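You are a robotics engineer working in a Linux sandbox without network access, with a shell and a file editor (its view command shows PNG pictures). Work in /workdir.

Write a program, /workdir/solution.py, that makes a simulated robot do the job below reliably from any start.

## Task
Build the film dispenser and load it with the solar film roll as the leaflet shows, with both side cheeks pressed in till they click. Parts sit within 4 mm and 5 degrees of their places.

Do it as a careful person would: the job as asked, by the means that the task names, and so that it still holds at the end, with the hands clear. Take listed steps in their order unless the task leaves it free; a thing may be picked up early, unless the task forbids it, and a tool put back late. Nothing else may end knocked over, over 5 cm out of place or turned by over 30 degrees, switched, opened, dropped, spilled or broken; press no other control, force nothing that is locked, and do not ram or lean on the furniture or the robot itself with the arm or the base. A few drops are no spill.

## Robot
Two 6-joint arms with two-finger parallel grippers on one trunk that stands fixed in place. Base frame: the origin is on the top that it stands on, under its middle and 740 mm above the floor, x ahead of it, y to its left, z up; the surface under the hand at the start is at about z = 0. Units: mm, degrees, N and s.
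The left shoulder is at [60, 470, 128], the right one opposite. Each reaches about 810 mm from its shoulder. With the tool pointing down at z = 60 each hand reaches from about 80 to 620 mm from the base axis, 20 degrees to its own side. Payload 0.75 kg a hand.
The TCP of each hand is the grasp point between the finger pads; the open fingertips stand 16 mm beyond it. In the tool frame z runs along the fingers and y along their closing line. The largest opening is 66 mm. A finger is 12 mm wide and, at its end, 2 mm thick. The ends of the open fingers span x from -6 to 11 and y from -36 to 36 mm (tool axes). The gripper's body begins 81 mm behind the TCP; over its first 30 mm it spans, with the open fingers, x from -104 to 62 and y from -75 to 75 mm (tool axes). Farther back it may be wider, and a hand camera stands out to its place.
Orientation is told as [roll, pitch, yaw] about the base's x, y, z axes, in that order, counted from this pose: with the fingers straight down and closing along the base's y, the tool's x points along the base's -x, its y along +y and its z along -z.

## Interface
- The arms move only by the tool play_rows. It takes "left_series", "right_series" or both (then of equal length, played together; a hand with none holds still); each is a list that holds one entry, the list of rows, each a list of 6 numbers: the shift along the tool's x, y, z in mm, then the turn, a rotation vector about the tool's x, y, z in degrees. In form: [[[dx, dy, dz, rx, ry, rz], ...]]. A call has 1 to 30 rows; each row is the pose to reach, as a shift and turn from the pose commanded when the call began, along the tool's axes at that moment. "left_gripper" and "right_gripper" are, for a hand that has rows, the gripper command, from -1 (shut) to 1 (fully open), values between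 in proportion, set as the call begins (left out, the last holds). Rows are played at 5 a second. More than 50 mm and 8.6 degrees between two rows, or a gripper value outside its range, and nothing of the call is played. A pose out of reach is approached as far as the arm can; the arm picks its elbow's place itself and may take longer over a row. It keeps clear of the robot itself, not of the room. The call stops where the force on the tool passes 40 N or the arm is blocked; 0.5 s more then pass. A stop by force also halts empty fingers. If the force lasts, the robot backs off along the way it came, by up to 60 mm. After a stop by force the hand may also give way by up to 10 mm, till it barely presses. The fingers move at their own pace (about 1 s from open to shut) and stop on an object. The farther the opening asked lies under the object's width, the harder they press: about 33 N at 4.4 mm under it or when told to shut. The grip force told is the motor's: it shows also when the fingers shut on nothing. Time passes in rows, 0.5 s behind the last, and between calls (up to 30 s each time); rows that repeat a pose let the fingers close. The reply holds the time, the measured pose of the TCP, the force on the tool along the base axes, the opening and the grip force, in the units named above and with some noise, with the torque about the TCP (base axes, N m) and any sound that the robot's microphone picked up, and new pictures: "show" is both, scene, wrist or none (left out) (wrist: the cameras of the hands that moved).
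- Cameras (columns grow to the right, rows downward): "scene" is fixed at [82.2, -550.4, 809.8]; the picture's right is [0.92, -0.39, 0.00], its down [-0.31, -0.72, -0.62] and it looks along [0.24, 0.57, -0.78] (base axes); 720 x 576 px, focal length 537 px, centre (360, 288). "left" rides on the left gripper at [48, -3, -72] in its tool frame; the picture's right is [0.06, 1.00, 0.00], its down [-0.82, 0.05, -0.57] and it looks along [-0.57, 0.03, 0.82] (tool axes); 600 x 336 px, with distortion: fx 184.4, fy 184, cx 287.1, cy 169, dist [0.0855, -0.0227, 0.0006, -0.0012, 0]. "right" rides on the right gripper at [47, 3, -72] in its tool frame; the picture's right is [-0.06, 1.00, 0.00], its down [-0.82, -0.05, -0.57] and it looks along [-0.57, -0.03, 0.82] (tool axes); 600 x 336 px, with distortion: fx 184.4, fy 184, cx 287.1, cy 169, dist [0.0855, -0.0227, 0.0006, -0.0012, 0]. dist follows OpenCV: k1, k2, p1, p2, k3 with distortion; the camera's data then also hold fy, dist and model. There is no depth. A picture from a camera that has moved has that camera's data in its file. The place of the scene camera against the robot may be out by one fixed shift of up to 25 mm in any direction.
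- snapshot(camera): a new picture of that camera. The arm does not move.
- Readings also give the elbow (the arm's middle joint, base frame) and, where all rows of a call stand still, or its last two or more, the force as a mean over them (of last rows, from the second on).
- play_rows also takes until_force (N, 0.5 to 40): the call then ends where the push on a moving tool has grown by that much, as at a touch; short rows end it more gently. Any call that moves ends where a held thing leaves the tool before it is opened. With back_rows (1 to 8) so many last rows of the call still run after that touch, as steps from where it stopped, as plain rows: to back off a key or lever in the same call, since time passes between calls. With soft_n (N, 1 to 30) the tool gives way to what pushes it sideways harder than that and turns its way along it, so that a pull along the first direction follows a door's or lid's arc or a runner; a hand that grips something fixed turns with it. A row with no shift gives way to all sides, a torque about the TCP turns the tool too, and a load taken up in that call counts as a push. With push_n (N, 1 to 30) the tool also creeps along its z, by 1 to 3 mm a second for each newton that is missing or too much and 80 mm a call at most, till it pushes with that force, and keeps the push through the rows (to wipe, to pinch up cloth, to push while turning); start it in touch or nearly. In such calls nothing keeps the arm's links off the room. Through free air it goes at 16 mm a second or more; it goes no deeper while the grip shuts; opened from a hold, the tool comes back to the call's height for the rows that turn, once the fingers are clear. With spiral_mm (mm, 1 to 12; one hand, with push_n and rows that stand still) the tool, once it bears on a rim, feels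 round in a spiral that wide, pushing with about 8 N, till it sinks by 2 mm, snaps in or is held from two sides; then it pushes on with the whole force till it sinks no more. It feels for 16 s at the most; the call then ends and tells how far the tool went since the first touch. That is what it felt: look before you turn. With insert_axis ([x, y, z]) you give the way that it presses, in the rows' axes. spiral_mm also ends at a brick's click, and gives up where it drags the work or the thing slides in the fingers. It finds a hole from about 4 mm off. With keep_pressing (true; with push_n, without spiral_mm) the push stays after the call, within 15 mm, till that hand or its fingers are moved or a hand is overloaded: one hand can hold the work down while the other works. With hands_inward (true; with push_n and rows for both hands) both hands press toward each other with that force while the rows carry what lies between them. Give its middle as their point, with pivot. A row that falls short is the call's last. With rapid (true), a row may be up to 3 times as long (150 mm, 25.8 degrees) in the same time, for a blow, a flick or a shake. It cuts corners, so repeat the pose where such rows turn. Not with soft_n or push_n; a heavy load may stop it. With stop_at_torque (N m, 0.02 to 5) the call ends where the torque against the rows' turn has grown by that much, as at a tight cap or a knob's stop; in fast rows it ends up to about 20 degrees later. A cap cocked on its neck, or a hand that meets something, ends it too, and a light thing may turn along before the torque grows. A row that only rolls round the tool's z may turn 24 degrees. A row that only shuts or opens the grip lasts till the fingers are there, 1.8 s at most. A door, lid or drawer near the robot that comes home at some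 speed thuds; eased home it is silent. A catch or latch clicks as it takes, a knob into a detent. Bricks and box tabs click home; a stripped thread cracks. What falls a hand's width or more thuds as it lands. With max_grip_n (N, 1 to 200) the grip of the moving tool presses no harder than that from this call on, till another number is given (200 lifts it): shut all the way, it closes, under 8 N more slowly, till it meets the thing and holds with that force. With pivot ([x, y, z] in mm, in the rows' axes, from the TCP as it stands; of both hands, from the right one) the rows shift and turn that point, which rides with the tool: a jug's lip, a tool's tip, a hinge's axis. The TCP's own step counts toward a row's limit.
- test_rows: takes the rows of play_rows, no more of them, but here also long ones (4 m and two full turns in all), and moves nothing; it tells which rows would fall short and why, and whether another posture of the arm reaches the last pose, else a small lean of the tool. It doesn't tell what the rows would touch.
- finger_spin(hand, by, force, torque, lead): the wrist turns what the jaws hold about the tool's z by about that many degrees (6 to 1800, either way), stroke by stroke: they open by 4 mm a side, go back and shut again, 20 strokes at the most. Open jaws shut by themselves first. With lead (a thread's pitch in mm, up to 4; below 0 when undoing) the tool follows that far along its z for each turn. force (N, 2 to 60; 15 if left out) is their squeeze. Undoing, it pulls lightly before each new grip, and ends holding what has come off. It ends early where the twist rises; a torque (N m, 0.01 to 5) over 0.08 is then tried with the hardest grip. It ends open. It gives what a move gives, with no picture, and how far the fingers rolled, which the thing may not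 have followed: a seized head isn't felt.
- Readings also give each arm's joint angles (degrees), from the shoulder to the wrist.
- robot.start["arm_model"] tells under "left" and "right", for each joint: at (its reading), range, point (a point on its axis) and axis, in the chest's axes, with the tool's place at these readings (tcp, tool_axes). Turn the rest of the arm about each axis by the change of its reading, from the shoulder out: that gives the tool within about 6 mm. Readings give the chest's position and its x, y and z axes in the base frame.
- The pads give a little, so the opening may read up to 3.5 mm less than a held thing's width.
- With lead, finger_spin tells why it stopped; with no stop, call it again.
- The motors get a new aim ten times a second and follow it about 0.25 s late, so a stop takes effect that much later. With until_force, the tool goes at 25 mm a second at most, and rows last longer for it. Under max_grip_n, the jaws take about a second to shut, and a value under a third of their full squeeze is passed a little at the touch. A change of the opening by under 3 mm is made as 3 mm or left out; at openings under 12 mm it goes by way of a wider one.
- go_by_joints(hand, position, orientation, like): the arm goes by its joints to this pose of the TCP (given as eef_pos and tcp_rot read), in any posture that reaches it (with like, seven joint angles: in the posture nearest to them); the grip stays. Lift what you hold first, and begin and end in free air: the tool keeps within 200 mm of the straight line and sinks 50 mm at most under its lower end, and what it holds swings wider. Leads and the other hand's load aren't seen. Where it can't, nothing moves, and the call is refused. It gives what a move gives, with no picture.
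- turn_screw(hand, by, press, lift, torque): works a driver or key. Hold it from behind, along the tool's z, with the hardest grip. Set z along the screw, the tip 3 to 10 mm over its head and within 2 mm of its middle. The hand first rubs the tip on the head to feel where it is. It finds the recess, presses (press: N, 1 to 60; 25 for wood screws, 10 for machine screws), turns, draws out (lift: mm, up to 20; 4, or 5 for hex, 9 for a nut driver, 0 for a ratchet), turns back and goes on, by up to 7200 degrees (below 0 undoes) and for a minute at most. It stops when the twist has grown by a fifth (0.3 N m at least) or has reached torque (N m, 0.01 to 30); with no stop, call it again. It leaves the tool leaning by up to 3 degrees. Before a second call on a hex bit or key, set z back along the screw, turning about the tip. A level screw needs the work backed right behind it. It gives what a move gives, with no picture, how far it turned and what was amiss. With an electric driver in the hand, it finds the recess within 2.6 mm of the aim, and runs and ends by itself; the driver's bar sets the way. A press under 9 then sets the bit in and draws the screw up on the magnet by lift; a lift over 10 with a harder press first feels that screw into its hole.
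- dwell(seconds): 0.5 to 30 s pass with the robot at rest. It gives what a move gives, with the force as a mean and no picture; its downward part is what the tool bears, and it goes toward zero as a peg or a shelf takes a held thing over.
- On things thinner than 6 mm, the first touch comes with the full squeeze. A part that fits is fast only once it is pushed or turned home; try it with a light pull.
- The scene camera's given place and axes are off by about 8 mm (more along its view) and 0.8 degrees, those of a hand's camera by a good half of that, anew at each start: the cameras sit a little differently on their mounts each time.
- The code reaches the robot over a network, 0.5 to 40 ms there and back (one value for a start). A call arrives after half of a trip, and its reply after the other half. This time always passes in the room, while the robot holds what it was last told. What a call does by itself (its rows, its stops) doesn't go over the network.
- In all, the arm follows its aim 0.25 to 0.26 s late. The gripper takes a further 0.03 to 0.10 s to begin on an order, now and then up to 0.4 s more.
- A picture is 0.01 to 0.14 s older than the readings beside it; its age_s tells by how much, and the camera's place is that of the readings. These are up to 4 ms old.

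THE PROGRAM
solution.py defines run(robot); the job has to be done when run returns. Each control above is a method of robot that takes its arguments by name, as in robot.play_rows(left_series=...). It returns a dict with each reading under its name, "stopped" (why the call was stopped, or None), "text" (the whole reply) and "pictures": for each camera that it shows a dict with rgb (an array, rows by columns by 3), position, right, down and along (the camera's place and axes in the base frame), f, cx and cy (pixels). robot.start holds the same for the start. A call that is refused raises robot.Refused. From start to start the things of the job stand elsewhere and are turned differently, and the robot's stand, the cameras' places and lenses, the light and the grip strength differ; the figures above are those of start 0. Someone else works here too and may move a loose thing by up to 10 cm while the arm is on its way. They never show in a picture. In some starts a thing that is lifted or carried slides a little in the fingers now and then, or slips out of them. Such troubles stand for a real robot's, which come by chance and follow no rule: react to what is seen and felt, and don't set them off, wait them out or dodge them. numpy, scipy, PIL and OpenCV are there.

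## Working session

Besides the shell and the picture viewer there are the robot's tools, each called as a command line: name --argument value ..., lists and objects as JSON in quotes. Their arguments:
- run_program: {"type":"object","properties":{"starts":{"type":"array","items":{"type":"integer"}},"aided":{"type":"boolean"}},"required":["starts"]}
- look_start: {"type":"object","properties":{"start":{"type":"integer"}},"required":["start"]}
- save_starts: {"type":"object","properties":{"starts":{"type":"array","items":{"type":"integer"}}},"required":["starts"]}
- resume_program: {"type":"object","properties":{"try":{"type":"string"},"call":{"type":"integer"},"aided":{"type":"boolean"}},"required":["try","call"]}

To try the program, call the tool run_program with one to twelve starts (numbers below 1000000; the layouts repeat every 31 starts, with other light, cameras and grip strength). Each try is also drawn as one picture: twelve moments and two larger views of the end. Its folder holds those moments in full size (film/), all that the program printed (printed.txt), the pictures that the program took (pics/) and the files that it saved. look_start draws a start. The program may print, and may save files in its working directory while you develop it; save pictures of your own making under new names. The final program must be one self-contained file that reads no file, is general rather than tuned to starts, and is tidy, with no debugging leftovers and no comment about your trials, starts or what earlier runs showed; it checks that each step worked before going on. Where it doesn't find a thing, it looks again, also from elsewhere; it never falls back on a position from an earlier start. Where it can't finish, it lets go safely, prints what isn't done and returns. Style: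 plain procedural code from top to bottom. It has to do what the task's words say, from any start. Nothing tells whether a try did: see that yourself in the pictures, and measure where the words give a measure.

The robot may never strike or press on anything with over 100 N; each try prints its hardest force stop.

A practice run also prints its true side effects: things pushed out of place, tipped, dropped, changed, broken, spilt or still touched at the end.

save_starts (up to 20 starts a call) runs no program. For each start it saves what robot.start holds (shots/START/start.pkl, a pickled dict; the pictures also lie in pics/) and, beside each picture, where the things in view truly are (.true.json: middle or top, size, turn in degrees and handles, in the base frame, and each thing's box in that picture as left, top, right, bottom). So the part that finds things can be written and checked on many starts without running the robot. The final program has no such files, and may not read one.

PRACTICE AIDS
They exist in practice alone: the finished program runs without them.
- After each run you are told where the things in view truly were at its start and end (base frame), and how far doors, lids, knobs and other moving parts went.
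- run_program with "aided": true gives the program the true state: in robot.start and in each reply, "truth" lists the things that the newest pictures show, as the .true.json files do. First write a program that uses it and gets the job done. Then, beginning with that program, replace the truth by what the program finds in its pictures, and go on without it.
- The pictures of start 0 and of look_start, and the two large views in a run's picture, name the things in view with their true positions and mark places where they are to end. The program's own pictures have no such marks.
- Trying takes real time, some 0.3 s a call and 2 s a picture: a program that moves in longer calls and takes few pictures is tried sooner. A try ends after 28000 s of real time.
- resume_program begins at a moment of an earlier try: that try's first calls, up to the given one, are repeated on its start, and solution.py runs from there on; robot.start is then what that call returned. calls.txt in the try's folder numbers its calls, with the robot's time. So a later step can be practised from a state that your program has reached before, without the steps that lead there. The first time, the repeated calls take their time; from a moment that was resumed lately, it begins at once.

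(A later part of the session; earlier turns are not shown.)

```bash
cd /workdir; cat src/1_geometry.py src/3_arm.py src/4_vision.py
```

```text
"""Builds the film dispenser and loads it with the solar film roll.

The hand cameras find the parts and, by looking at the base, measure the errors of the arms. One hand
then fetches a part while the other one watches it being lined up with its seat. Poses are 4 x 4
matrices; lengths are in mm, angles in degrees, forces in N.
"""
from contextlib import suppress
from functools import cache
from itertools import product
from types import SimpleNamespace as Record

import cv2
import numpy as np
from numpy.linalg import inv, norm
from scipy.optimize import least_squares
from scipy.spatial import ConvexHull
from scipy.spatial.transform import Rotation


class Trouble(Exception):
    """A step did not go as planned."""


# ---------------------------------------------------------------- poses

X, Y, Z = range(3)


def shift(x, y, z):
    pose = np.zeros(np.broadcast(x, y, z).shape + (4, 4)) + np.eye(4)
    pose[..., X, 3], pose[..., Y, 3], pose[..., Z, 3] = x, y, z
    return pose


def turn(axis, angle):
    pose = np.zeros(np.shape(angle) + (4, 4)) + np.eye(4)
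    i, j = (axis + 1) % 3, (axis + 2) % 3
    pose[..., i, i] = pose[..., j, j] = np.cos(np.radians(angle))
    pose[..., j, i] = np.sin(np.radians(angle))
    pose[..., i, j] = -pose[..., j, i]
    return pose


def step(change):
    """The pose for a shift and a rotation vector."""
    change = np.array(change, float)
    pose = shift(*change.T[:3])
    pose[..., :3, :3] = Rotation.from_rotvec(change[..., 3:], degrees=True).as_matrix()
    return pose


def unstep(pose):
    rotation = Rotation.from_matrix(pose[..., :3, :3]).as_rotvec(degrees=True)
    return np.concatenate([pose[..., :3, 3], rotation], -1)


def yaw_of(pose):
    return np.degrees(np.arctan2(pose[Y, X], pose[X, X]))


def flat(pose):
    return shift(pose[X, 3], pose[Y, 3], 0) @ turn(Z, yaw_of(pose))


def apply(pose, points):
    return points @ pose[..., :3, :3].swapaxes(-1, -2) + pose[..., None, :3, 3]


def unit(vectors):
    return vectors / (norm(vectors, axis=-1, keepdims=True) + 1e-12)


# ---------------------------------------------------------------- model of an arm

SHOULDERS = {'left': (60, 470, 128), 'right': (60, -470, 128)}
UPPER_ARM, FOREARM, HAND = (60, 0, 300), 300, 199.7
LOWEST_JOINTS = np.array([-165, -98, 35, -120, 12, -168])
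HIGHEST_JOINTS = np.array([165, 65, 168, 120, 120, 168])
STIFFNESS = np.radians([43e3, 265e3, 227e3, 10.4e3, 37e3, 10.4e3])  # N mm per degree
OPEN = 66.0
UPPER_ARM_BALLS = row_of_balls((0, 0, 60, 42), (20, 0, 300, 50), 6)
FOREARM_BALLS = row_of_balls((0, 0, 0, 48), (250, 0, 0, 42), 7)
HAND_BALLS = np.vstack([row_of_balls((-14, -60, -97, 22), (-14, 60, -97, 22), 6),
                        row_of_balls((12, -60, -97, 22), (12, 60, -97, 22), 6),
                        row_of_balls((-55, 0, -122, 30), (-92, 0, -118, 36), 2),
                        row_of_balls((30, 0, -92, 14), (48, 0, -86, 18), 2),
                        row_of_balls((0, 0, -135, 44), (0, 0, -200, 48), 3)])
FINGER_BALLS = np.vstack([row_of_balls((side * 4, 1.5, 14, 2), (side * 13, 13, -40, 12), 6)
                          for side in (-1, 1)] + [(-16, 12, -62, 14), (16, 12, -62, 14)])
TRUNK_BALLS = np.vstack([[(0, 0, 20, 64), (0, 0, 70, 52)], row_of_balls((0, 0, 110, 32), (-180, 0, 600, 32), 12),
                         *[[(x, y, 0, 112), (x, y, z - 20, 66)] for x, y, z in SHOULDERS.values()]])
MOUNT_BALLS = np.array([(x, y, 48, 110) for x, y, _ in SHOULDERS.values()])  # the robot keeps its hands out of these


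def links(arm, q):
    """The frame behind each joint; the last one is the tool's."""
    q = np.moveaxis(np.asarray(q, float), -1, 0)
    waist = shift(*SHOULDERS[arm.name]) @ turn(Z, q[0])
    upper = waist @ turn(Y, q[1])
    elbow = upper @ shift(*UPPER_ARM) @ turn(Y, q[2] - 90)
    twist = elbow @ shift(FOREARM, 0, 0) @ turn(X, q[3])
    wrist = twist @ turn(Y, q[4])
    return waist, upper, elbow, twist, wrist, wrist @ turn(X, q[5]) @ shift(HAND, 0, 0) @ turn(Y, 90)


def tool_pose(arm, q=None):
    return links(arm, arm.q if q is None else q)[-1]


def joints_for(arm, pose):
    """Joint angles with the elbow up. A pose beyond the reach gives a stretched elbow."""
    x, y, z = np.moveaxis(pose[..., :3, 3] - HAND * pose[..., :3, Z] - SHOULDERS[arm.name], -1, 0)
    radius, upper = np.hypot(x, y), norm(UPPER_ARM)
    span = np.hypot(radius, z)
    cosine = (upper ** 2 + span ** 2 - FOREARM ** 2) / (2 * upper * span)
    rise = np.arctan2(z, radius) + np.arccos(np.clip(cosine, -1, 1))
    waist = np.degrees(np.arctan2(y, x))
    shoulder = np.degrees(np.arctan2(UPPER_ARM[Z], UPPER_ARM[X]) - rise)
    dip = np.degrees(np.arctan2(upper * np.sin(rise) - z, radius - upper * np.cos(rise)))
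    hand = turn(Y, -dip) @ turn(Z, -waist) @ pose @ turn(Y, -90)
    wrist = np.degrees([np.arctan2(hand[..., Y, X], -hand[..., Z, X]), np.arccos(hand[..., X, X].clip(-1, 1)),
                        np.arctan2(hand[..., X, Y], hand[..., X, Z])])
    return np.stack([waist, shoulder, dip - shoulder + 90, *wrist], -1)


def joint_room(q):
    """Degrees left before the nearest joint limit, or before the camera mount meets the forearm."""
    folded = np.interp(abs(q[..., 5]), (100, 140), (120, 98)) - q[..., 4]
    return np.minimum(np.minimum(q - LOWEST_JOINTS, HIGHEST_JOINTS - q).min(-1), folded)


def friction_band(arm, q):
    """Middle and half width of the range by which a resting joint's command may differ from its angle."""
    waist, _, elbow, twist, _, _ = links(arm, q)
    upper_load = (inv(waist) @ twist)[X, 3] / 400
    fore_load = waist[:3, X] @ elbow[:3, X]
    high = np.array([0.11, 0.22 - 0.34 * upper_load, -0.04 * fore_load, 0.14, 0.18, 0.2])
    low = np.array([-0.11, 0.3 - 1.93 * upper_load, -0.93 * fore_load, -0.14, -0.18, -0.2])
    return (high + low) / 2, np.maximum(0.43 * (high - low), 0.05)


def give_under(arm, q, force):
    """How far beyond its angle each joint must be commanded for the tool to push with this force."""
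    frames = links(arm, q)
    tip = frames[-1][:3, 3]
    levers = [np.cross(frame[:3, axis], tip - frame[:3, 3]) for frame, axis in zip(frames, (Z, Y, Y, X, Y, Z))]
    return np.array(levers) @ force / STIFFNESS


def carry_balls(pose, balls):
    centres = apply(pose, balls[:, :3])
    return np.concatenate([centres, np.broadcast_to(balls[:, 3:], centres.shape[:-1] + (1,))], -1)


def hand_balls(width):
    finger = FINGER_BALLS + (0, width / 2, 0, 0)
    return np.vstack([HAND_BALLS, finger, finger * (1, -1, 1, 1)])


def arm_balls(arm):
    """The room that an arm takes up now, and in the postures that it has claimed."""
    _, upper, elbow, _, _, tool = links(arm, [arm.q, *arm.claims])
    return np.concatenate([carry_balls(upper, UPPER_ARM_BALLS), carry_balls(elbow, FOREARM_BALLS),
                           carry_balls(tool, hand_balls(arm.width))], 1).reshape(-1, 4)


# ---------------------------------------------------------------- pictures

PICTURE = np.array([600, 336])


def project(lens, points):
    x, y = np.moveaxis(points[..., :2] / np.maximum(points[..., 2:], 1e-3), -1, 0)
    k1, k2, p1, p2, k3 = lens.distortion
    square = np.minimum(x * x + y * y, 3.8)
    gain = 1 + square * (k1 + square * (k2 + square * k3))
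    bent = [x * gain + 2 * p1 * x * y + p2 * (square + 2 * x * x),
            y * gain + 2 * p2 * x * y + p1 * (square + 2 * y * y)]
    return np.stack(bent, -1) * lens.focal + lens.centre


def rays_through(lens, pixels):
    rays = np.concatenate([(pixels - lens.centre) / lens.focal, np.ones_like(pixels[..., :1])], -1)
    for _ in range(5):
        rays[..., :2] += 0.9 * (pixels - project(lens, rays)) / lens.focal
    return rays


def in_picture(pixels, border):
    return ((pixels > border) & (pixels < PICTURE - 1 - border)).all(-1)


def sample(image, pixels):
    return cv2.remap(image, pixels.astype('f4'), None, cv2.INTER_LINEAR, borderMode=cv2.BORDER_REPLICATE)


def log_colours(rgb):
    """Red over green, blue over green, and green itself, as logarithms."""
    red, green, blue = np.moveaxis(np.log(rgb + 8), -1, 0)
    return np.stack([red - green, blue - green, green], -1)


def table_tint(images):
    """The grey-green of the table as one camera renders it."""
    red, blue, level = log_colours(np.array(images)[:, ::2, ::2]).reshape(-1, 3).T
    lit = (level > 4.1) & (level < 5.5)
    counts = np.histogram2d(red[lit], blue[lit], bins=80, range=[(-0.5, 0.3), (-0.45, 0.35)])[0]
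    counts = cv2.GaussianBlur(counts, (0, 0), 1.5)
    peaks = (counts == cv2.dilate(counts, np.ones((5, 5)))) & (counts > 0.04 * counts.max())
    tints = np.argwhere(peaks) * 0.01 - (0.495, 0.445)
    odds = np.log(counts[peaks]) - ((tints.sum(1) + 0.16) / 0.05) ** 2 / 2 - (np.ptp(tints, 1) / 0.25) ** 2 / 2
    near = lit & (norm(np.c_[red, blue] - tints[odds.argmax()], axis=1) < 0.035)
    return np.median([red[near], blue[near]], axis=1)


def relative_colours(image, tint):
    """Log colours counted from the table's, which takes out colour cast and exposure."""
    colours = log_colours(image) - (*tint, 0)
    table = (norm(colours[..., :2], axis=-1) < 0.04) & (colours[..., 2] > 4.1)
    level = np.median(colours[table][:, 2]) if table.sum() > 3000 else 5.1
    burnt_out = image.min(-1, keepdims=True) > 247
    return np.where(burnt_out, (0.1, 0.1, 0.5), colours - (0, 0, level)).astype('f4')


def likeness(colours, colour):
    """How well relative colours suit one of the things' colours, from 0 to 1."""
    def over(value, softness):
        return 0.5 + 0.5 * np.tanh(value / softness)

    red, blue, level = np.moveaxis(colours, -1, 0)
    if colour == TABLE:
        return over(0.06 - np.hypot(red, blue), 0.02)
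    if colour == YELLOW:
        return over(-blue - 0.1 - 0.8 * np.maximum(red, 0.15), 0.1)
    if colour == BLUE:
        return over(blue - 0.31 + 0.1 * np.clip(-level - 0.4, 0, 1), 0.06)
    if colour == TEAL:
        return over(0.03 - red, 0.05) * over(blue - 0.07, 0.03) * over(0.36 - blue, 0.05)
    if colour == BLACK:
        return over(-level - 0.45, 0.15) * over(0.33 - blue, 0.06) * over(red + blue - 0.11, 0.05)
    neutral = (over(red + blue - 0.11, 0.05) * over(0.33 - blue, 0.06) * over(0.17 - red + blue, 0.06)
               * over(red + 0.06, 0.05))
    if colour == WHITE:  # brighter than the base's grey, or in the shade at least warmer
        return neutral * np.maximum(over(level - 0.2, 0.1), over(red - blue, 0.025) * over(level + 0.65, 0.2))
    return neutral * over(0.5 - level, 0.1)


def set_camera(view, errors):
    """Places a view's camera, given the arm's six joint errors and the six of the camera's mount."""
    view.in_tool = step(errors[6:]) @ view.mount
    view.camera = tool_pose(view.arm, view.reading + errors[:6]) @ view.in_tool
    return view.camera


def first_met(view, scenery, rays):
    """The depth and colour of what each ray meets first of the fingers, the robot and the scenery."""
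    eye, directions = view.camera[:3, 3], rays @ view.camera[:3, :3].T
    centres, radii = view.balls[:, :3] - eye, view.balls[:, 3] + 3
    along = unit(directions) @ centres.T
    hit = (along > 0) & ((centres ** 2).sum(1) - along ** 2 < radii ** 2)
    fingers = cast(view.fingers, view.in_tool[:3, 3], rays @ view.in_tool[:3, :3].T, view.arm.finger_margin)[0]
    depth = np.minimum(fingers, np.where(hit, along - radii, np.inf).min(1) / norm(rays, axis=1))
    colour = np.where(np.isfinite(depth), BLACK, TABLE)
    for shape in scenery:
        meets, body = cast(shape, eye, directions, 1.5)
        colour, depth = np.where(meets < depth, shape.colour[body], colour), np.minimum(depth, meets)
    return depth, colour


# ---------------------------------------------------------------- fitting a shape to its edges

VIEW_SPREAD = np.array([1.2, 1.2, 1.2, 0.2, 0.2, 0.2])  # what calibration leaves of a camera's error
BLUR_SPREAD = 0.3  # pixels by which an outline may look too wide or too narrow
WIDE, CLOSE = (12, 8, 5, 3, 3), (4, 3, 3)  # pixels within which the rounds of a fit look for edges
ROUND = 0.01  # the spread of a rod's roll about its axis, which does not show


def outline(view, shape, pose, scenery, gap=4):
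    """Points on the edges of the shape that should show in the view, with outward normals."""
    seen_as = inv(view.camera) @ pose
    eye, rotation = inv(seen_as)[:3, 3], seen_as[:3, :3]
    faces = shape.edges[:, 2:]
    facing = ((eye - shape.edges[:, :1]) * faces).sum(2) > 0
    colours = shape.colour[shape.owner]
    skin = facing.all(1) & np.isin(colours, (RIM, YELLOW, TEAL)) & (faces.prod(1).sum(1) < 0.9)
    edges = np.flatnonzero(((facing.sum(1) == 1) | skin) & (colours != OTHER))
    ends = apply(seen_as, shape.edges[edges, :2])
    lengths = norm(ends[:, 1] - ends[:, 0], axis=1) * view.lens.focal[0] / ends[..., Z].mean(1).clip(60)
    counts = np.clip(lengths / gap, 1, 80).astype(int)
    edges = np.repeat(edges, counts)
    spans = shape.edges[edges, 1] - shape.edges[edges, 0]
    ranks = np.arange(len(edges)) - np.repeat(np.cumsum(counts) - counts, counts)
    points = shape.edges[edges, 0] + spans * ((ranks + 0.5) / np.repeat(counts, counts))[:, None]
    seen = apply(seen_as, points)
    pixels = project(view.lens, seen)
    keep = (seen[:, Z] > 15) & in_picture(pixels, 4)
    edges, spans, points, seen, pixels = edges[keep], spans[keep], points[keep], seen[keep], pixels[keep]
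    along = (project(view.lens, apply(seen_as, points + 0.2 * unit(spans))) - pixels) / 0.2
    normals = unit(along)[:, ::-1] * (-1, 1)

    def look_beside(offset):
        depth, body = cast(shape, eye, rays_through(view.lens, pixels + offset * normals) @ rotation)
        return depth, np.where(np.isfinite(depth), body, -1)

    (depth_a, body_a), (depth_b, body_b) = look_beside(-0.25), look_beside(0.25)
    owner, colour, colour_of = shape.owner[edges], colours[edges], np.r_[shape.colour, -1]
    normals[body_b == owner] *= -1
    beside = colour_of[np.where(body_b == owner, body_a, body_b)]
    keep = ((body_a == owner) | (body_b == owner)) & (np.where(body_b == owner, depth_a, depth_b) > seen[:, Z] - 4)
    keep &= (beside != colour) & (colour_of[look_beside(2.5)[1]] != colour)
    keep &= ~((colour == GREY) & (beside >= 0)) & ~((colour == RIM) & (beside == YELLOW))
    keep &= (colour != TEAL) | (norm(eye[1:]) > 110)  # from close by, the film is no more than a mirror
    for offset in (-2, 2):
        depth, behind = first_met(view, scenery, rays_through(view.lens, pixels + offset * normals))
        keep &= (depth > seen[:, Z]) & (behind != colour)
    if shape is CHEEK:  # the shade below a channel's rim looks like the cheek itself
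        for offset in (3, 6, 9):
            keep &= first_met(view, scenery, rays_through(view.lens, pixels + offset * normals))[1] != RIM
    moved = project(view.lens, apply(seen_as @ step(0.01 * np.eye(6)), points[keep]))
    slopes = ((moved - pixels[keep]) * normals[keep]).sum(2).T / 0.01
    return Record(points=points[keep], pixels=pixels[keep], normals=normals[keep], colour=colour[keep],
                  beside=beside[keep], behind=behind[keep], slopes=slopes, scale=norm(along[keep], axis=1))


def match_edges(view, edge, reach):
    """For each outline point: how far out the picture's edge lies, how sure that is, and whether all is blank."""
    if not len(edge.pixels):
        return np.zeros((3, 0))
    offsets = np.arange(-reach - 2.5, reach + 2.51, 0.5)
    pixels = edge.pixels[:, None] + edge.normals[:, None] * offsets[:, None]
    along = edge.normals[:, None, ::-1] * (-1, 1)
    rgb, colours = (np.mean([sample(image, pixels + k * along) for k in (-1, 0, 1)], 0)
                    for image in (view.image, view.colours))
    inner, outer = slice(1, -9), slice(9, -1)
    sure = np.zeros((len(pixels), len(offsets) - 10))
    for colour in np.unique(edge.colour):
        mine = edge.colour == colour
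        like = likeness(colours[mine], colour)
        sure[mine] = like[:, inner] * (1 - like[:, outer])
        if colour == BLUE:  # an unlit face shows no colour
            dark = np.maximum(like, 0.5 - 0.5 * np.tanh((colours[mine, :, 2] + 0.6) / 0.15))
            sure[mine] = np.maximum(sure[mine], 0.6 * dark[:, inner] * (1 - dark[:, outer]))
        if colour == TEAL:  # the film mirrors its surroundings along its outline
            deeper = [sample(view.colours, pixels[mine, inner] - depth * edge.normals[mine, None]) for depth in (0, 3, 6)]
            inside = np.max([weight * likeness(layer, TEAL) for weight, layer in zip((1, 0.8, 0.6), deeper)], axis=0)
            sure[mine] = inside * (1 - like[:, outer])
        if colour == RIM:
            darker = np.clip((colours[mine, 2:-8, 2] - colours[mine, 8:-2, 2]) / 0.2, 0, 1)
            sure[mine] = np.where(edge.beside[mine, None] >= 0, like[:, inner] * darker, sure[mine])
    for backdrop, mine in ((BLUE, edge.behind == BLUE), (TABLE, edge.colour == TEAL)):
        like = likeness(colours[mine], backdrop)
        sure[mine] = np.maximum(sure[mine], 0.6 * (1 - like[:, inner]) * like[:, outer])
    by_tint = (edge.colour == GREY) | ((edge.colour == RIM) & (edge.beside < 0))  # against shade on the table
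    by_tint = by_tint[:, None] | ((edge.colour == BLACK)[:, None] & (likeness(colours[:, outer], TABLE) > 0.4))
    contrast = np.where(by_tint[..., None], (-0.5, 1, -0.5), unit(rgb[:, outer] - rgb[:, inner]))
    change = rgb[:, 2:] - rgb[:, :-2]
    before, here, after = ((change[:, 3 + k:k - 5] * contrast).sum(2) for k in range(3))
    sure *= (here >= before) & (here > after) & (here > np.where(by_tint, 1, 2.5))
    sure *= in_picture(pixels[:, 5:-5], 2)
    strength = np.sqrt(here.clip(0) / (here.clip(0) + 20))
    best = np.arange(len(pixels)), (sure * strength * np.exp(-0.5 * (offsets[5:-5] / reach) ** 2)).argmax(1)
    fraction = (before - after)[best] / np.minimum(before - 2 * here + after, -1e-6)[best]
    blank = norm(np.ptp(colours[:, abs(offsets) <= 3], axis=1), axis=1) < 0.07
    return offsets[5:-5][best[1]] + 0.25 * fraction.clip(-1, 1), sure[best], blank


def adjoint(pose):
    """Turns a small step in the frame of pose's parent into the same motion as a step of pose."""
    return unstep(inv(pose) @ step(0.01 * np.eye(6)) @ pose).T / 0.01


def guess(shape, pose, spread):
    return Record(shape=shape, pose=pose, spread=spread)


def fit(views, guesses, scenery, reaches=WIDE, trusted=None):
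    """Moves guessed shapes onto the edges in the pictures. All cameras but the trusted one may give a little."""
    count, middle = len(guesses), guesses[0].pose
    spreads = [item.spread for item in guesses] + [VIEW_SPREAD * (0.01 if view is trusted else 1) for view in views]
    prior = np.diag(np.r_[np.ravel(spreads), np.full(count * len(views), BLUR_SPREAD)] ** -2.0)
    state = np.zeros(len(prior))
    for reach in reaches:
        steps = step(state[:6 * len(spreads)].reshape(-1, 6))
        poses = [item.pose @ moved for item, moved in zip(guesses, steps)]
        shapes = [placed(item.shape, pose) for item, pose in zip(guesses, poses)]
        rows = []
        for blur, (v, k) in enumerate(product(range(len(views)), range(count)), 6 * len(spreads)):
            pose = middle @ steps[count + v] @ inv(middle) @ poses[k]
            edge = outline(views[v], guesses[k].shape, pose, scenery + shapes[:k] + shapes[k + 1:])
            slopes = np.zeros((len(edge.pixels), len(state)))
            slopes[:, 6 * k:6 * k + 6] = edge.slopes
            slopes[:, 6 * (count + v):6 * (count + v) + 6] = edge.slopes @ adjoint(inv(middle) @ pose)
            slopes[:, blur] = 1
            offsets, sure, blank = match_edges(views[v], edge, reach)
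            telling = edge.slopes[:, :3] ** 2 / (0.25 + (edge.slopes[:, :3] ** 2).sum(1, keepdims=True))
            rows.append((slopes, offsets - state[blur] + slopes @ state, sure, blank, np.full(len(sure), k),
                         telling / (telling.sum(0) + 2)))
        slopes, misses, sure, blank, owners, telling = map(np.concatenate, zip(*rows))
        for scale in np.maximum(reach / np.array([1, 2, 4, 4]), 0.7):
            weights = (sure > 0.25) * sure / (1 + ((misses - slopes @ state) / scale) ** 2) ** 2
            covariance = inv(slopes.T @ (slopes * weights[:, None]) + prior)
            state = covariance @ slopes.T @ (weights * misses)
    good = (sure > 0.25) & (abs(misses - slopes @ state) < 1.2)
    found = []
    for k, item in enumerate(guesses):
        own, hits = slice(6 * k, 6 * k + 6), good[owners == k]
        support = np.min(hits @ telling[owners == k] / (telling[owners == k].sum(0) + 1e-6),
                         where=np.array(item.spread[:3]) > 2.5, initial=1)
        found.append(Record(shape=item.shape, pose=item.pose @ step(state[own]), change=state[own],
                            covariance=covariance[own, own], spread=np.sqrt(np.diag(covariance)[own]),
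                            count=hits.sum(), blank=blank[owners == k].sum(), share=hits.sum() / max(len(hits), 1),
                            support=support))
    return found


def borne_out(found):
    """Do the pictures show enough of the fitted edges, also of those that fix what the guess left open?"""
    return found.count >= 16 and found.share > 0.45 and found.support > 0.22


def merit(found):
    return found.count * found.share ** 2 * (0.2 + found.support)


def slid_by(views, rod, scenery):
    """How far a rod lies off its pose along its own axis, going by where its flanks show and where all is blank."""
    shifts, scores = np.arange(-120, 121, 4), np.zeros(61)
    for view in views:
        edge = outline(view, placed(rod.shape, np.diag([2.2, 1, 1, 1])), rod.pose, scenery)
        offsets, sure, blank = match_edges(view, edge, 2)
        evidence = (1.0 * ((sure > 0.25) & (abs(offsets) < 1.5)) - blank) * np.minimum(edge.scale, 0.7)
        scores += (abs(edge.points[:, X] - shifts[:, None]) < 120) @ evidence
    gains = scores - scores[shifts == 0] - 0.01 * abs(shifts)
    return shifts[gains.argmax()] if gains.max() > 2.8 else 0


def best_of(views, found, starts, spread, scenery, reaches):
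    """The fit that does best from some other starting poses, unless an earlier one does nearly as well."""
    tries = [fit(views, [guess(found.shape, start, spread)], scenery, reaches, views[0])[0] for start in starts]
    return max([found, *filter(borne_out, tries)], key=lambda each: merit(each) * (1.2 if each is found else 1))


def firm_fit(world, views, guesses, scenery):
    """Like fit, trusting the first view. Edges that lie side by side mislead, so several starts are tried."""
    best = fit(views, guesses, scenery, WIDE, views[0])
    for k, item in enumerate(guesses):
        others = scenery + [placed(found.shape, found.pose) for found in best if found is not best[k]]
        spread = np.array(item.spread)
        best[k] = best_of(views, best[k], item.pose @ shift((-3.5, 0, 3.5), 0, 0), spread, others, CLOSE)
        if not borne_out(best[k]):
            offsets = world.random.normal(0, spread, (12, 6)) * np.linspace(0, 6, 12)[:, None]
            best[k] = best_of(views, best[k], item.pose @ step(offsets), 3 * spread, others, WIDE)
        if best[k].share < 0.7:
            offsets = world.random.normal(0, spread, (8, 6))
            best[k] = best_of(views, best[k], best[k].pose @ step(offsets), spread, others, CLOSE)
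        if spread[3] == ROUND:
            slid = slid_by(views, best[k], others)
            if slid or best[k].support < 0.6:
                starts = best[k].pose @ shift(slid + np.arange(-26, 27, 13), 0, 0)
                best[k] = best_of(views, best[k], starts, (5, *spread[1:]), others, WIDE)
    return fit(views, [guess(item.shape, found.pose, item.spread) for item, found in zip(guesses, best)], scenery,
               CLOSE, views[0])


# ---------------------------------------------------------------- searching the table

CELL = 4.0
TABLE_GRID = np.stack(np.meshgrid(np.arange(-120, 780, CELL), np.arange(-780, 720, CELL)), -1)


def colour_map(views, colour, height):
    """The table from above at one height: +1 where the views show the colour, -1 where not, 0 if unseen."""
    total, weight = 0, 0
    points = np.dstack([TABLE_GRID, np.full(TABLE_GRID.shape[:2], height)])
    for view in views:
        seen = apply(inv(view.camera), points)
        pixels = project(view.lens, seen)
        shows = (seen[..., Z] > 40) & in_picture(pixels, 2) & (sample(view.depth, pixels / 4) > seen[..., Z])
        sharpness = shows * (view.camera[Z, 3] - height) * 1e5 / norm(seen, axis=-1).clip(200) ** 3
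        total += sharpness * (2 * sample(likeness(view.colours, colour), pixels) - 1)
        weight += sharpness
    return (total / (weight + 0.05)).astype('f4')


def pattern_kernel(patches, yaw):
    """Each patch is a weight and the ranges of |x| and y that it covers."""
    size = int(max(np.hypot(x[1], max(np.abs(y))) for _, x, y in patches) / CELL) + 1
    u, v = np.meshgrid(*[np.arange(-size, size + 1) * CELL] * 2)
    x, y = np.tensordot(turn(Z, -yaw)[:2, :2], [u, v], 1)
    covers = [(abs(x) >= xs[0]) & (abs(x) <= xs[1]) & (y >= ys[0]) & (y <= ys[1]) for _, xs, ys in patches]
    return sum(patch[0] * cover / cover.sum() for patch, cover in zip(patches, covers)).astype('f4')


def usable_depth(view, scenery, colour):
    """A coarse picture of how deep the view sees; nought where a known thing accounts for the colour."""
    pixels = np.stack(np.meshgrid(*[np.arange(0.0, size, 4) for size in PICTURE]), -1)
    rays = rays_through(view.lens, pixels).reshape(-1, 3)
    depth = first_met(view, [], rays)[0]
    for shape in scenery:
        if colour in shape.colour:
            meets, body = cast(shape, view.camera[:3, 3], rays @ view.camera[:3, :3].T, 3)
            depth[np.isfinite(meets) & (shape.colour[body] == colour)] = 0
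    return cv2.erode(depth.clip(0, 5000).reshape(pixels.shape[:2]).astype('f4'), np.ones((2, 2)))


def search(views, pattern, scenery, count):
    """The best few places for a pattern of colour patches at given heights."""
    for view in views:
        view.depth = usable_depth(view, scenery, pattern.layers[0][0])
    maps = [colour_map(views, colour, height) for colour, height, _ in pattern.layers]
    yaws = np.arange(0, pattern.period, 4)
    scores = np.array([sum(cv2.filter2D(image, -1, pattern_kernel(patches, yaw), borderType=cv2.BORDER_CONSTANT)
                           for image, (_, _, patches) in zip(maps, pattern.layers)) for yaw in yaws])
    places = []
    while len(places) < count and scores.max() > 0.2:
        best, row, column = np.unravel_index(scores.argmax(), scores.shape)
        pose = shift(*TABLE_GRID[row, column], 0) @ turn(Z, yaws[best])
        places.append(pose @ pattern.rest)
        covered = (abs((TABLE_GRID - pose[:2, 3]) @ pose[:2, :2]) < pattern.extent).all(-1)
        scores[np.cos(2 * np.pi * (yaws - yaws[best]) / pattern.period) > -0.5] *= ~covered
    return places
```

```bash
cd /workdir; cat src/5_motion.py; cat src/2_shapes.py
```

```text
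# ---------------------------------------------------------------- moving

TUCKED = np.array([0, -12, 88, 0, 100, 0])  # hand high up and near its own shoulder
LOW_FLOOR, HIGH_FLOOR = 55, 130  # what is not modelled lies below these: racks and stands, or any part
TRAVEL_ROOM = 25


def read(world, reply):
    for arm in world.arms:
        roll, pitch, yaw = reply[arm.name + '_tcp_rot']
        pose = shift(*reply[arm.name + '_eef_pos']) @ turn(Z, yaw) @ turn(Y, pitch) @ turn(X, roll) @ turn(Y, 180)
        arm.reading = joints_for(arm, pose)
        arm.q = arm.reading + arm.errors[:6]
        arm.width = reply[arm.name + '_gripper_width']
        if arm.load:
            arm.load.pose = tool_pose(arm) @ arm.grip


def at_rest(arm):
    """The command under which the joints stay where they are."""
    return arm.reading + friction_band(arm, arm.q)[0]


def play(world, arm, aims, **options):
    """Commands a series of joint angles. Rows count from the last command, which arm.aim keeps."""
    series = []
    for start, end in zip([arm.aim, *aims], aims):
        change = unstep(inv(tool_pose(arm, start)) @ tool_pose(arm, end))
        series += list(np.linspace(start, end, 2 + int(max(norm(change[:3]) / 45, norm(change[3:]) / 7.5)))[1:])
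    for batch in np.array_split(series, 1 + len(series) // 23):
        rows = unstep(inv(tool_pose(arm, arm.aim)) @ tool_pose(arm, batch))
        try:
            reply = world.robot.play_rows(**{arm.name + '_series': [rows.tolist()]}, **options)
        except world.robot.Refused as refusal:
            raise Trouble(f'a move was refused: {refusal}')
        read(world, reply)
        arm.aim = batch[-1]
        world.heard += ''.join(line for line in reply['text'].splitlines() if line.startswith('heard'))
        if reply['stopped']:
            arm.aim = at_rest(arm)
            raise Trouble(f'the {arm.name} hand was stopped: {reply["stopped"]}')
    return reply


def follow(world, arm, path, touching=False):
    """Takes the joints along a path, leading them by as much as gravity and friction hold them back."""
    lead, aims = arm.aim - arm.reading, []
    for before, q in zip([arm.q, *path], path):
        middle, half = friction_band(arm, q)
        lead = np.clip(lead + 8 * (q - before), middle - half, middle + half)
        aims.append(q - arm.errors[:6] + lead)
    reply = play(world, arm, aims + [aims[-1]] * 2 + [aims[-1] - lead + middle])
    if not touching:  # what is left over is put down, in part, to a wrong idea of the command
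        arm.aim = (arm.aim + at_rest(arm)) / 2
    return reply


def straight_path(arm, start, end, pace):
    """Joint angles along a straight line of the tool, pace mm apart."""
    change = unstep(inv(start) @ end)
    count = 1 + int(max(norm(change[:3]) / pace, norm(change[3:]) / 4))
    return joints_for(arm, start @ step(np.linspace(0 * change, change, count + 1)[1:]))


def slide(world, arm, pose, pace=15, touching=False):
    path = straight_path(arm, tool_pose(arm), pose, pace)
    if joint_room(path).min() < min(-6, joint_room(arm.q) - 1):
        raise Trouble(f'the {arm.name} hand cannot reach there')
    return follow(world, arm, path, touching)


def settle(world, arm, pose, tolerance=0.6, pace=15):
    """Moves straight to a pose in free air and corrects what the soft joints leave."""
    for _ in range(4):
        slide(world, arm, pose, pace)
        miss = unstep(inv(pose) @ tool_pose(arm))
        if max(norm(miss[:3]), norm(miss[3:]) * 1.5) < tolerance:
            return


def approach(world, arm, pose, tolerance=6):
    """Moves straight to a pose in short stretches, and gives up where something is in the way."""
    change = unstep(inv(tool_pose(arm)) @ pose)
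    for goal in tool_pose(arm) @ step(np.linspace(0 * change, change, 2 + int(norm(change[:3]) / 22))[1:]):
        for extra in (0, 4):  # mm, to overcome what is only the joints' friction
            slide(world, arm, shift(*extra * unit((goal - tool_pose(arm))[:3, 3])) @ goal, 6, touching=True)
            if norm((goal - tool_pose(arm))[:3, 3]) < tolerance:
                break
        else:
            raise Trouble(f'something is in the way of the {arm.name} hand')


def set_fingers(world, arm, width):
    play(world, arm, [arm.aim] * 7, **{arm.name + '_gripper': min(width, OPEN) / (OPEN / 2) - 1})


def other_arm(world, arm):
    return world.arms[arm is world.arms[0]]


def scenery(world, *skip):
    """The shapes of all things whose places are known."""
    return [placed(thing.shape, thing.pose) for thing in world.things
            if thing.pose is not None and not any(thing is left_out for left_out in skip)]


def clearance(world, arm, q, skip=None, width=None, floor=0, loaded=True):
    """The smallest gap that the arm and its load leave, for each posture."""
    _, _, elbow, _, _, tool = links(arm, q)
    balls = hand_balls(arm.width if width is None else width)
    if arm.load and loaded:
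        balls = np.vstack([balls, carry_balls(arm.grip, arm.load.kind.balls)])
    balls = np.concatenate([carry_balls(elbow, FOREARM_BALLS), carry_balls(tool, balls)], -2)
    centres = balls[..., :3]
    robot = np.vstack([TRUNK_BALLS, MOUNT_BALLS, arm_balls(other_arm(world, arm))])
    squares = (centres ** 2).sum(-1)[..., None] + (robot[:, :3] ** 2).sum(1) - 2 * centres @ robot[:, :3].T
    gaps = np.minimum(centres[..., Z] - floor, (np.sqrt(squares) - robot[:, 3]).min(-1) - 10)
    for shape in scenery(world, skip, arm.load):
        gaps = np.minimum(gaps, distance_to(shape, centres))
    return (gaps - balls[..., 3]).min(-1)


def joint_path(arm, corners):
    """Rows through a few postures, evenly paced, with a gentle start and end."""
    fine = np.vstack([np.linspace(a, b, 12) for a, b in zip(corners, corners[1:])])
    moves = unstep(inv(tool_pose(arm, fine[:-1])) @ tool_pose(arm, fine[1:]))
    heave = abs(np.diff(fine[:, 1])) / np.interp(fine[1:, 2], (42, 70), (1.8, 8))  # a stretched arm must go slowly
    rows = np.r_[0, np.cumsum(np.max([norm(moves[:, :3], axis=1) / 32, norm(moves[:, 3:], axis=1) / 6, heave], 0))]
    pace = np.ones(int(rows[-1]) + 3)
    pace[[0, -1]] = 0.3
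    return np.array([np.interp(np.cumsum(pace) / pace.sum() * rows[-1], rows, angles) for angles in fine.T]).T


def route(world, arm, goal):
    """The shortest roomy way to a posture, drawing the hand up and in as far as that needs."""
    ways = []
    for first, second, roll in product((0, 0.15, 0.35, 0.65, 1), (0, 0.15, 0.35, 0.65, 1), range(4)):
        corners = np.array([arm.q, arm.q, goal, goal])
        corners[1:3, 1:5] += np.array([[first], [second]]) * (TUCKED - corners[1:3])[:, 1:5]
        corners[1:3, 5] = ((arm.q[5], goal[5]), (arm.q[5], arm.q[5]), (goal[5], goal[5]), (0, 0))[roll]
        ways.append(corners)
    ways.sort(key=lambda corners: norm(np.diff(corners, axis=0) * (3, 3, 2, 1, 1, 1), axis=1).sum())
    for room, growth in ((65, 0.3), (40, 0.15), (TRAVEL_ROOM, 0.05), (TRAVEL_ROOM, 0)):
        floor = world.floor + TRAVEL_ROOM - room
        at_start, at_goal = clearance(world, arm, np.array([arm.q, goal]), floor=floor) - 3
        for corners in ways:
            path = joint_path(arm, corners)
            gone = np.cumsum(norm(np.diff(tool_pose(arm, [arm.q, *path])[:, :3, 3], axis=0), axis=1))
            needed = np.minimum(at_start + growth * gone, at_goal + growth * (gone[-1] - gone)).clip(None, room)
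            if (joint_room(path).min() > min(0, joint_room(corners[[0, 3]]).min()) - 3
                    and (clearance(world, arm, path, floor=floor) > needed).all()):
                return path
    return None


def travel(world, arm, goal):
    if abs(goal - arm.q).max() < 1.5:
        return
    path = route(world, arm, goal)
    if path is None:
        raise Trouble(f'the {arm.name} hand has no clear way')
    follow(world, arm, path)


def park(world, arm):
    travel(world, arm, TUCKED)


def look(world, arm):
    """Takes a picture with a hand at rest."""
    return taken_view(world, arm, play(world, arm, [arm.aim], show='wrist')['pictures'][arm.name])


def taken_view(world, arm, picture):
    axes = np.linalg.svd(np.array([picture['right'], picture['down'], picture['along']], float).T)
    told = shift(*picture['position'])
    told[:3, :3] = axes[0] @ axes[2]
    arm.lens = Record(focal=np.array([picture['f'], picture['fy']]), distortion=picture['dist'],
                      centre=np.array([picture['cx'], picture['cy']]))
    arm.mount = inv(tool_pose(arm, arm.reading)) @ told
    view = imagined_view(world, arm, arm.q)
    view.image = cv2.GaussianBlur(picture['rgb'].astype('f4'), (0, 0), 0.7)
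    if arm.tint is not None:
        view.colours = relative_colours(view.image, arm.tint)
    return view


def imagined_view(world, arm, q):
    _, upper, _, _, _, _ = links(arm, q)
    balls = np.vstack([TRUNK_BALLS, carry_balls(upper, UPPER_ARM_BALLS), arm_balls(other_arm(world, arm))])
    view = Record(arm=arm, reading=q - arm.errors[:6], lens=arm.lens, mount=arm.mount, balls=balls,
                  fingers=fingers_shape(round(arm.width)), merit=0, agrees=False)
    set_camera(view, arm.errors)
    return view


def doubt(view, target, others):
    """The variance, in square mm, that the view would leave of the places of the target's ends."""
    slopes = outline(view, target.shape, target.pose, others, 8).slopes
    slopes = np.c_[slopes, np.ones(len(slopes))] / np.hypot(1, 0.7 * norm(slopes[:, :3], axis=1))[:, None]
    covariance = inv(slopes.T @ slopes + np.diag(np.r_[target.spread, 1] ** -2.0))
    return np.diag(covariance) @ (2, 1, 1, 1, 2, 2, 0)


def look_at(world, arm, targets, others, earlier=(), nearest=210):
    """Takes a picture from where it tells most about the targets, and unlike the earlier views."""
    azimuth, tilt, roll, distance, raised = world.random.uniform(
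        (0, 0, 0, nearest, 0), (360, 65, 360, nearest + 170, 26), (9000, 5)).T
    middle = np.mean([target.pose[:3, 3] for target in targets[:2]], axis=0)
    cameras = (shift(*middle) @ turn(Z, azimuth) @ turn(Y, 180 - tilt) @ turn(Z, roll) @ shift(0, 0, -distance)
               @ turn(X, -raised))
    postures = joints_for(arm, cameras @ inv(step(arm.errors[6:]) @ arm.mount))
    postures = postures[joint_room(postures) > 4][:600]
    postures = postures[clearance(world, arm, postures, floor=world.floor) > TRAVEL_ROOM + 5][:45]
    shapes = [placed(target.shape, target.pose) for target in targets]
    costs = []
    for q in postures:
        view = imagined_view(world, arm, q)
        novelty = min([norm(view.reading - seen.reading) for seen in earlier if seen.arm is arm] + [120])
        left_open = sum(doubt(view, target, others + shapes[k + 1:]) for k, target in enumerate(targets))
        lowness = max(np.degrees(np.arccos(unit(view.camera[:3, 3] - middle)[Z])) - 40, 0)
        costs.append(6 * np.log(left_open) + 0.1 * (lowness - novelty) + 0.01 * norm(q - arm.q))
    for q in postures[np.argsort(costs)[:20]]:
        path = route(world, arm, q)
        if path is not None:
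            follow(world, arm, path)
            return look(world, arm)
    raise Trouble(f'the {arm.name} hand found no place to look from')
# ---------------------------------------------------------------- shapes of the things

GREY, RIM, YELLOW, BLUE, TEAL, WHITE, BLACK, TABLE, OTHER = range(9)


def solid(points, colour):
    """A convex body: its bounding planes, and its edges as two ends and two face normals."""
    points = np.array(points, float)
    hull = ConvexHull(points)
    faces = np.round(hull.equations, 5) + 0.0
    edges = []
    for i, corners in enumerate(hull.simplices):
        for k, j in enumerate(hull.neighbors[i]):
            skin_side = np.ptp(points[:, Z]) < 0.3 and max(faces[i, Z], faces[j, Z]) < 0.9
            if j > i and faces[i, :3] @ faces[j, :3] < 0.9999 and not skin_side:
                edges.append([*points[np.delete(corners, k)], faces[i, :3], faces[j, :3]])
    return Record(planes=np.unique(faces, axis=0), first=np.array([0]), colour=np.array([colour]),
                  edges=np.array(edges), owner=np.zeros(len(edges), int))


def box(x, y, z, colour):
    return solid(list(product(x, y, z)), colour)


def rod(half_length, radius, colour, sides=24):
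    angles = np.arange(sides) * 2 * np.pi / sides
    ring = radius * np.c_[np.cos(angles), np.sin(angles)]
    return solid([(x, y, z) for x in (-half_length, half_length) for y, z in ring], colour)


def join(shapes):
    planes = np.cumsum([0] + [len(shape.planes) for shape in shapes])
    bodies = np.cumsum([0] + [len(shape.first) for shape in shapes])
    return Record(planes=np.vstack([shape.planes for shape in shapes]),
                  first=np.concatenate([shape.first + n for shape, n in zip(shapes, planes)]),
                  colour=np.concatenate([shape.colour for shape in shapes]),
                  edges=np.vstack([shape.edges for shape in shapes]),
                  owner=np.concatenate([shape.owner + n for shape, n in zip(shapes, bodies)]))


def placed(shape, pose):
    edges = shape.edges @ pose[:3, :3].T
    edges[:, :2] += pose[:3, 3]
    return Record(planes=shape.planes @ inv(pose), first=shape.first, colour=shape.colour, edges=edges,
                  owner=shape.owner)


def cast(shape, eye, rays, margin=0.0):
    """How far each ray runs until it meets the shape (inf: never), and which body it meets."""
    rate = rays.astype('f4') @ shape.planes[:, :3].T.astype('f4')
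    height = (shape.planes[:, :3] @ eye + shape.planes[:, 3] - margin).astype('f4')
    crossing = -height / np.where(abs(rate) < 1e-9, 1e-9, rate)
    entry = np.maximum.reduceat(np.where(rate <= -1e-9, crossing, -1e9), shape.first, axis=1)
    leave = np.minimum.reduceat(np.where(rate > -1e-9, crossing, 1e9), shape.first, axis=1)
    entry = np.where((entry < leave) & (leave > 0), entry, np.inf)
    return entry.min(1), entry.argmin(1)


def distance_to(shape, points):
    """A lower bound of each point's distance from the shape."""
    planes = shape.planes.astype('f4')
    heights = planes[:, :3] @ points.reshape(-1, 3).T.astype('f4') + planes[:, 3:]
    bodies = [body.max(0) for body in np.split(heights, shape.first[1:])]
    return np.min(bodies, axis=0).reshape(points.shape[:-1])


PLATE_BOTTOM, PLATE_TOP, END_WALL_TOP, SIDE_WALL_TOP = 3.0, 8.8, 20.8, 23.2
CHANNEL_X, CHANNEL_Y = 128.3, 2.6
CHEEK_FOOT = 72.0  # below the cheek's origin, which is where the fingers pinch its tower
INNER_NOTCH, OUTER_NOTCH, NOTCH_FLOOR = 22.0, 60.0, 30.0
ROLLER_RADIUS, PIN_RADIUS, FILM_RADIUS = 11.0, 4.0, 27.0


def base_shape():
    """x runs from channel to channel, and the FILM OUT stripe lies towards -y."""
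    channel = []
    for side in (-1, 1):
        section = [(5.5, PLATE_TOP), (5.5, END_WALL_TOP), (7.1, SIDE_WALL_TOP - 0.1),
                   (11.6, SIDE_WALL_TOP - 0.1), (11.6, PLATE_TOP)]
        end = (side * 75.85, side * 81.2)
        channel += [solid([(side * x, y, z) for x, z in section for y in (-76.5, 76.5)], GREY),
                    box((side * 7.1, side * 11.6), (-76.5, 76.5), (SIDE_WALL_TOP - 0.1, SIDE_WALL_TOP), RIM),
                    box((-11.4, 11.4), end, (PLATE_TOP, END_WALL_TOP - 0.1), GREY),
                    box((-11.4, 11.4), end, (END_WALL_TOP - 0.1, END_WALL_TOP), RIM)]
    return join([box((-150, 150), (-92.5, 92.5), (PLATE_BOTTOM, PLATE_TOP), GREY),
                 box((-110.8, 110.8), (-91.4, -74.4), (PLATE_TOP, PLATE_TOP + 0.2), YELLOW),
                 *[placed(join(channel), shift(x, CHANNEL_Y, 0)) for x in (-CHANNEL_X, CHANNEL_X)]])


def without_long_rims(shape):
    """The look of a channel's long rims changes with what hangs over them, so then they are no guide."""
    keep = (shape.colour[shape.owner] != RIM) | (norm(shape.edges[:, 1] - shape.edges[:, 0], axis=1) < 100)
    return Record(**{**vars(shape), 'edges': shape.edges[keep], 'owner': shape.owner[keep]})


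def cheek_shape():
    """x runs through the cheek, y along its foot."""
    def tooth(left, right, low, top):
        return [(left, low), (right, low), (right, top - 4.2), (right - 2.6, top), (left + 2.6, top),
                (left, top - 4.2)]

    teeth = [tooth(INNER_NOTCH + 4.5, OUTER_NOTCH - 4.5, 20, 50.2), tooth(OUTER_NOTCH + 4.5, 75, 20, 50.2),
             tooth(4.8, 13.5, 70, 120)]
    halves = [[(75, 0), (75, NOTCH_FLOOR)], [(17.5, 20), (17.5, 43), (13.5, 52.5)], [(13.5, 40), (13.5, 85.4)]]
    profiles = teeth + [[(-y, z) for y, z in profile] for profile in teeth]
    profiles += [half + [(-y, z) for y, z in half] for half in halves]
    return join([solid([(x, y, z - CHEEK_FOOT) for x in (-5, 5) for y, z in profile], BLUE)
                 for profile in profiles])


def roller_shape(colour):
    return join([rod(120, ROLLER_RADIUS, colour), rod(138, PIN_RADIUS, OTHER, 8)])


@cache
def fingers_shape(width):
    """Both fingers in the tool's frame, from cross sections along them."""
    sections = [(16, (-4, 7), (0, 2.5)), (-37, (-20, 20.5), (3, 21)), (-55, (-26, 31), (4, 20)),
                (-81, (-30, 32), (4, 20))]
    return join([solid([(x, side * (y + width / 2), z) for z, xs, ys in sections[i:i + 2]
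                        for x in xs for y in ys], OTHER) for side in (-1, 1) for i in range(3)])


def row_of_balls(start, end, count):
    """Balls (x, y, z, radius) stand for whatever moves when room is checked."""
    return np.linspace(start, end, count)


BASE = base_shape()
CHEEK = cheek_shape()
CHEEK_IN_STAND = join([CHEEK, box((-11, 11), (-81, 81), (-9 - CHEEK_FOOT, 14 - CHEEK_FOOT), OTHER)])
FILM_ROLL = join([rod(119, FILM_RADIUS - 0.5, TEAL, 32), rod(119.2, FILM_RADIUS - 0.6, OTHER, 32)])
LEAFLET = join([solid([(x, y + back, z) for x in (-210, 210) for y, z in ((-97, 0), (50.5, 265))
                       for back in (0, 3)], WHITE),
                solid([(x, y, z) for x in (-190, 190) for y, z in ((-90, 0), (40, 235), (97, 0))], OTHER)])
CHEEK_BALLS = np.vstack([row_of_balls((0, -68, z - CHEEK_FOOT, 8), (0, 68, z - CHEEK_FOOT, 8), 9)
                         for z in (8, 42)] + [row_of_balls((0, 0, -10, 14), (0, 0, 36, 14), 3)])
ROLLER_BALLS = row_of_balls((-128, 0, 0, 12), (128, 0, 0, 12), 17)
FILM_BALLS = row_of_balls((-103, 0, 0, 30), (103, 0, 0, 30), 9)
```

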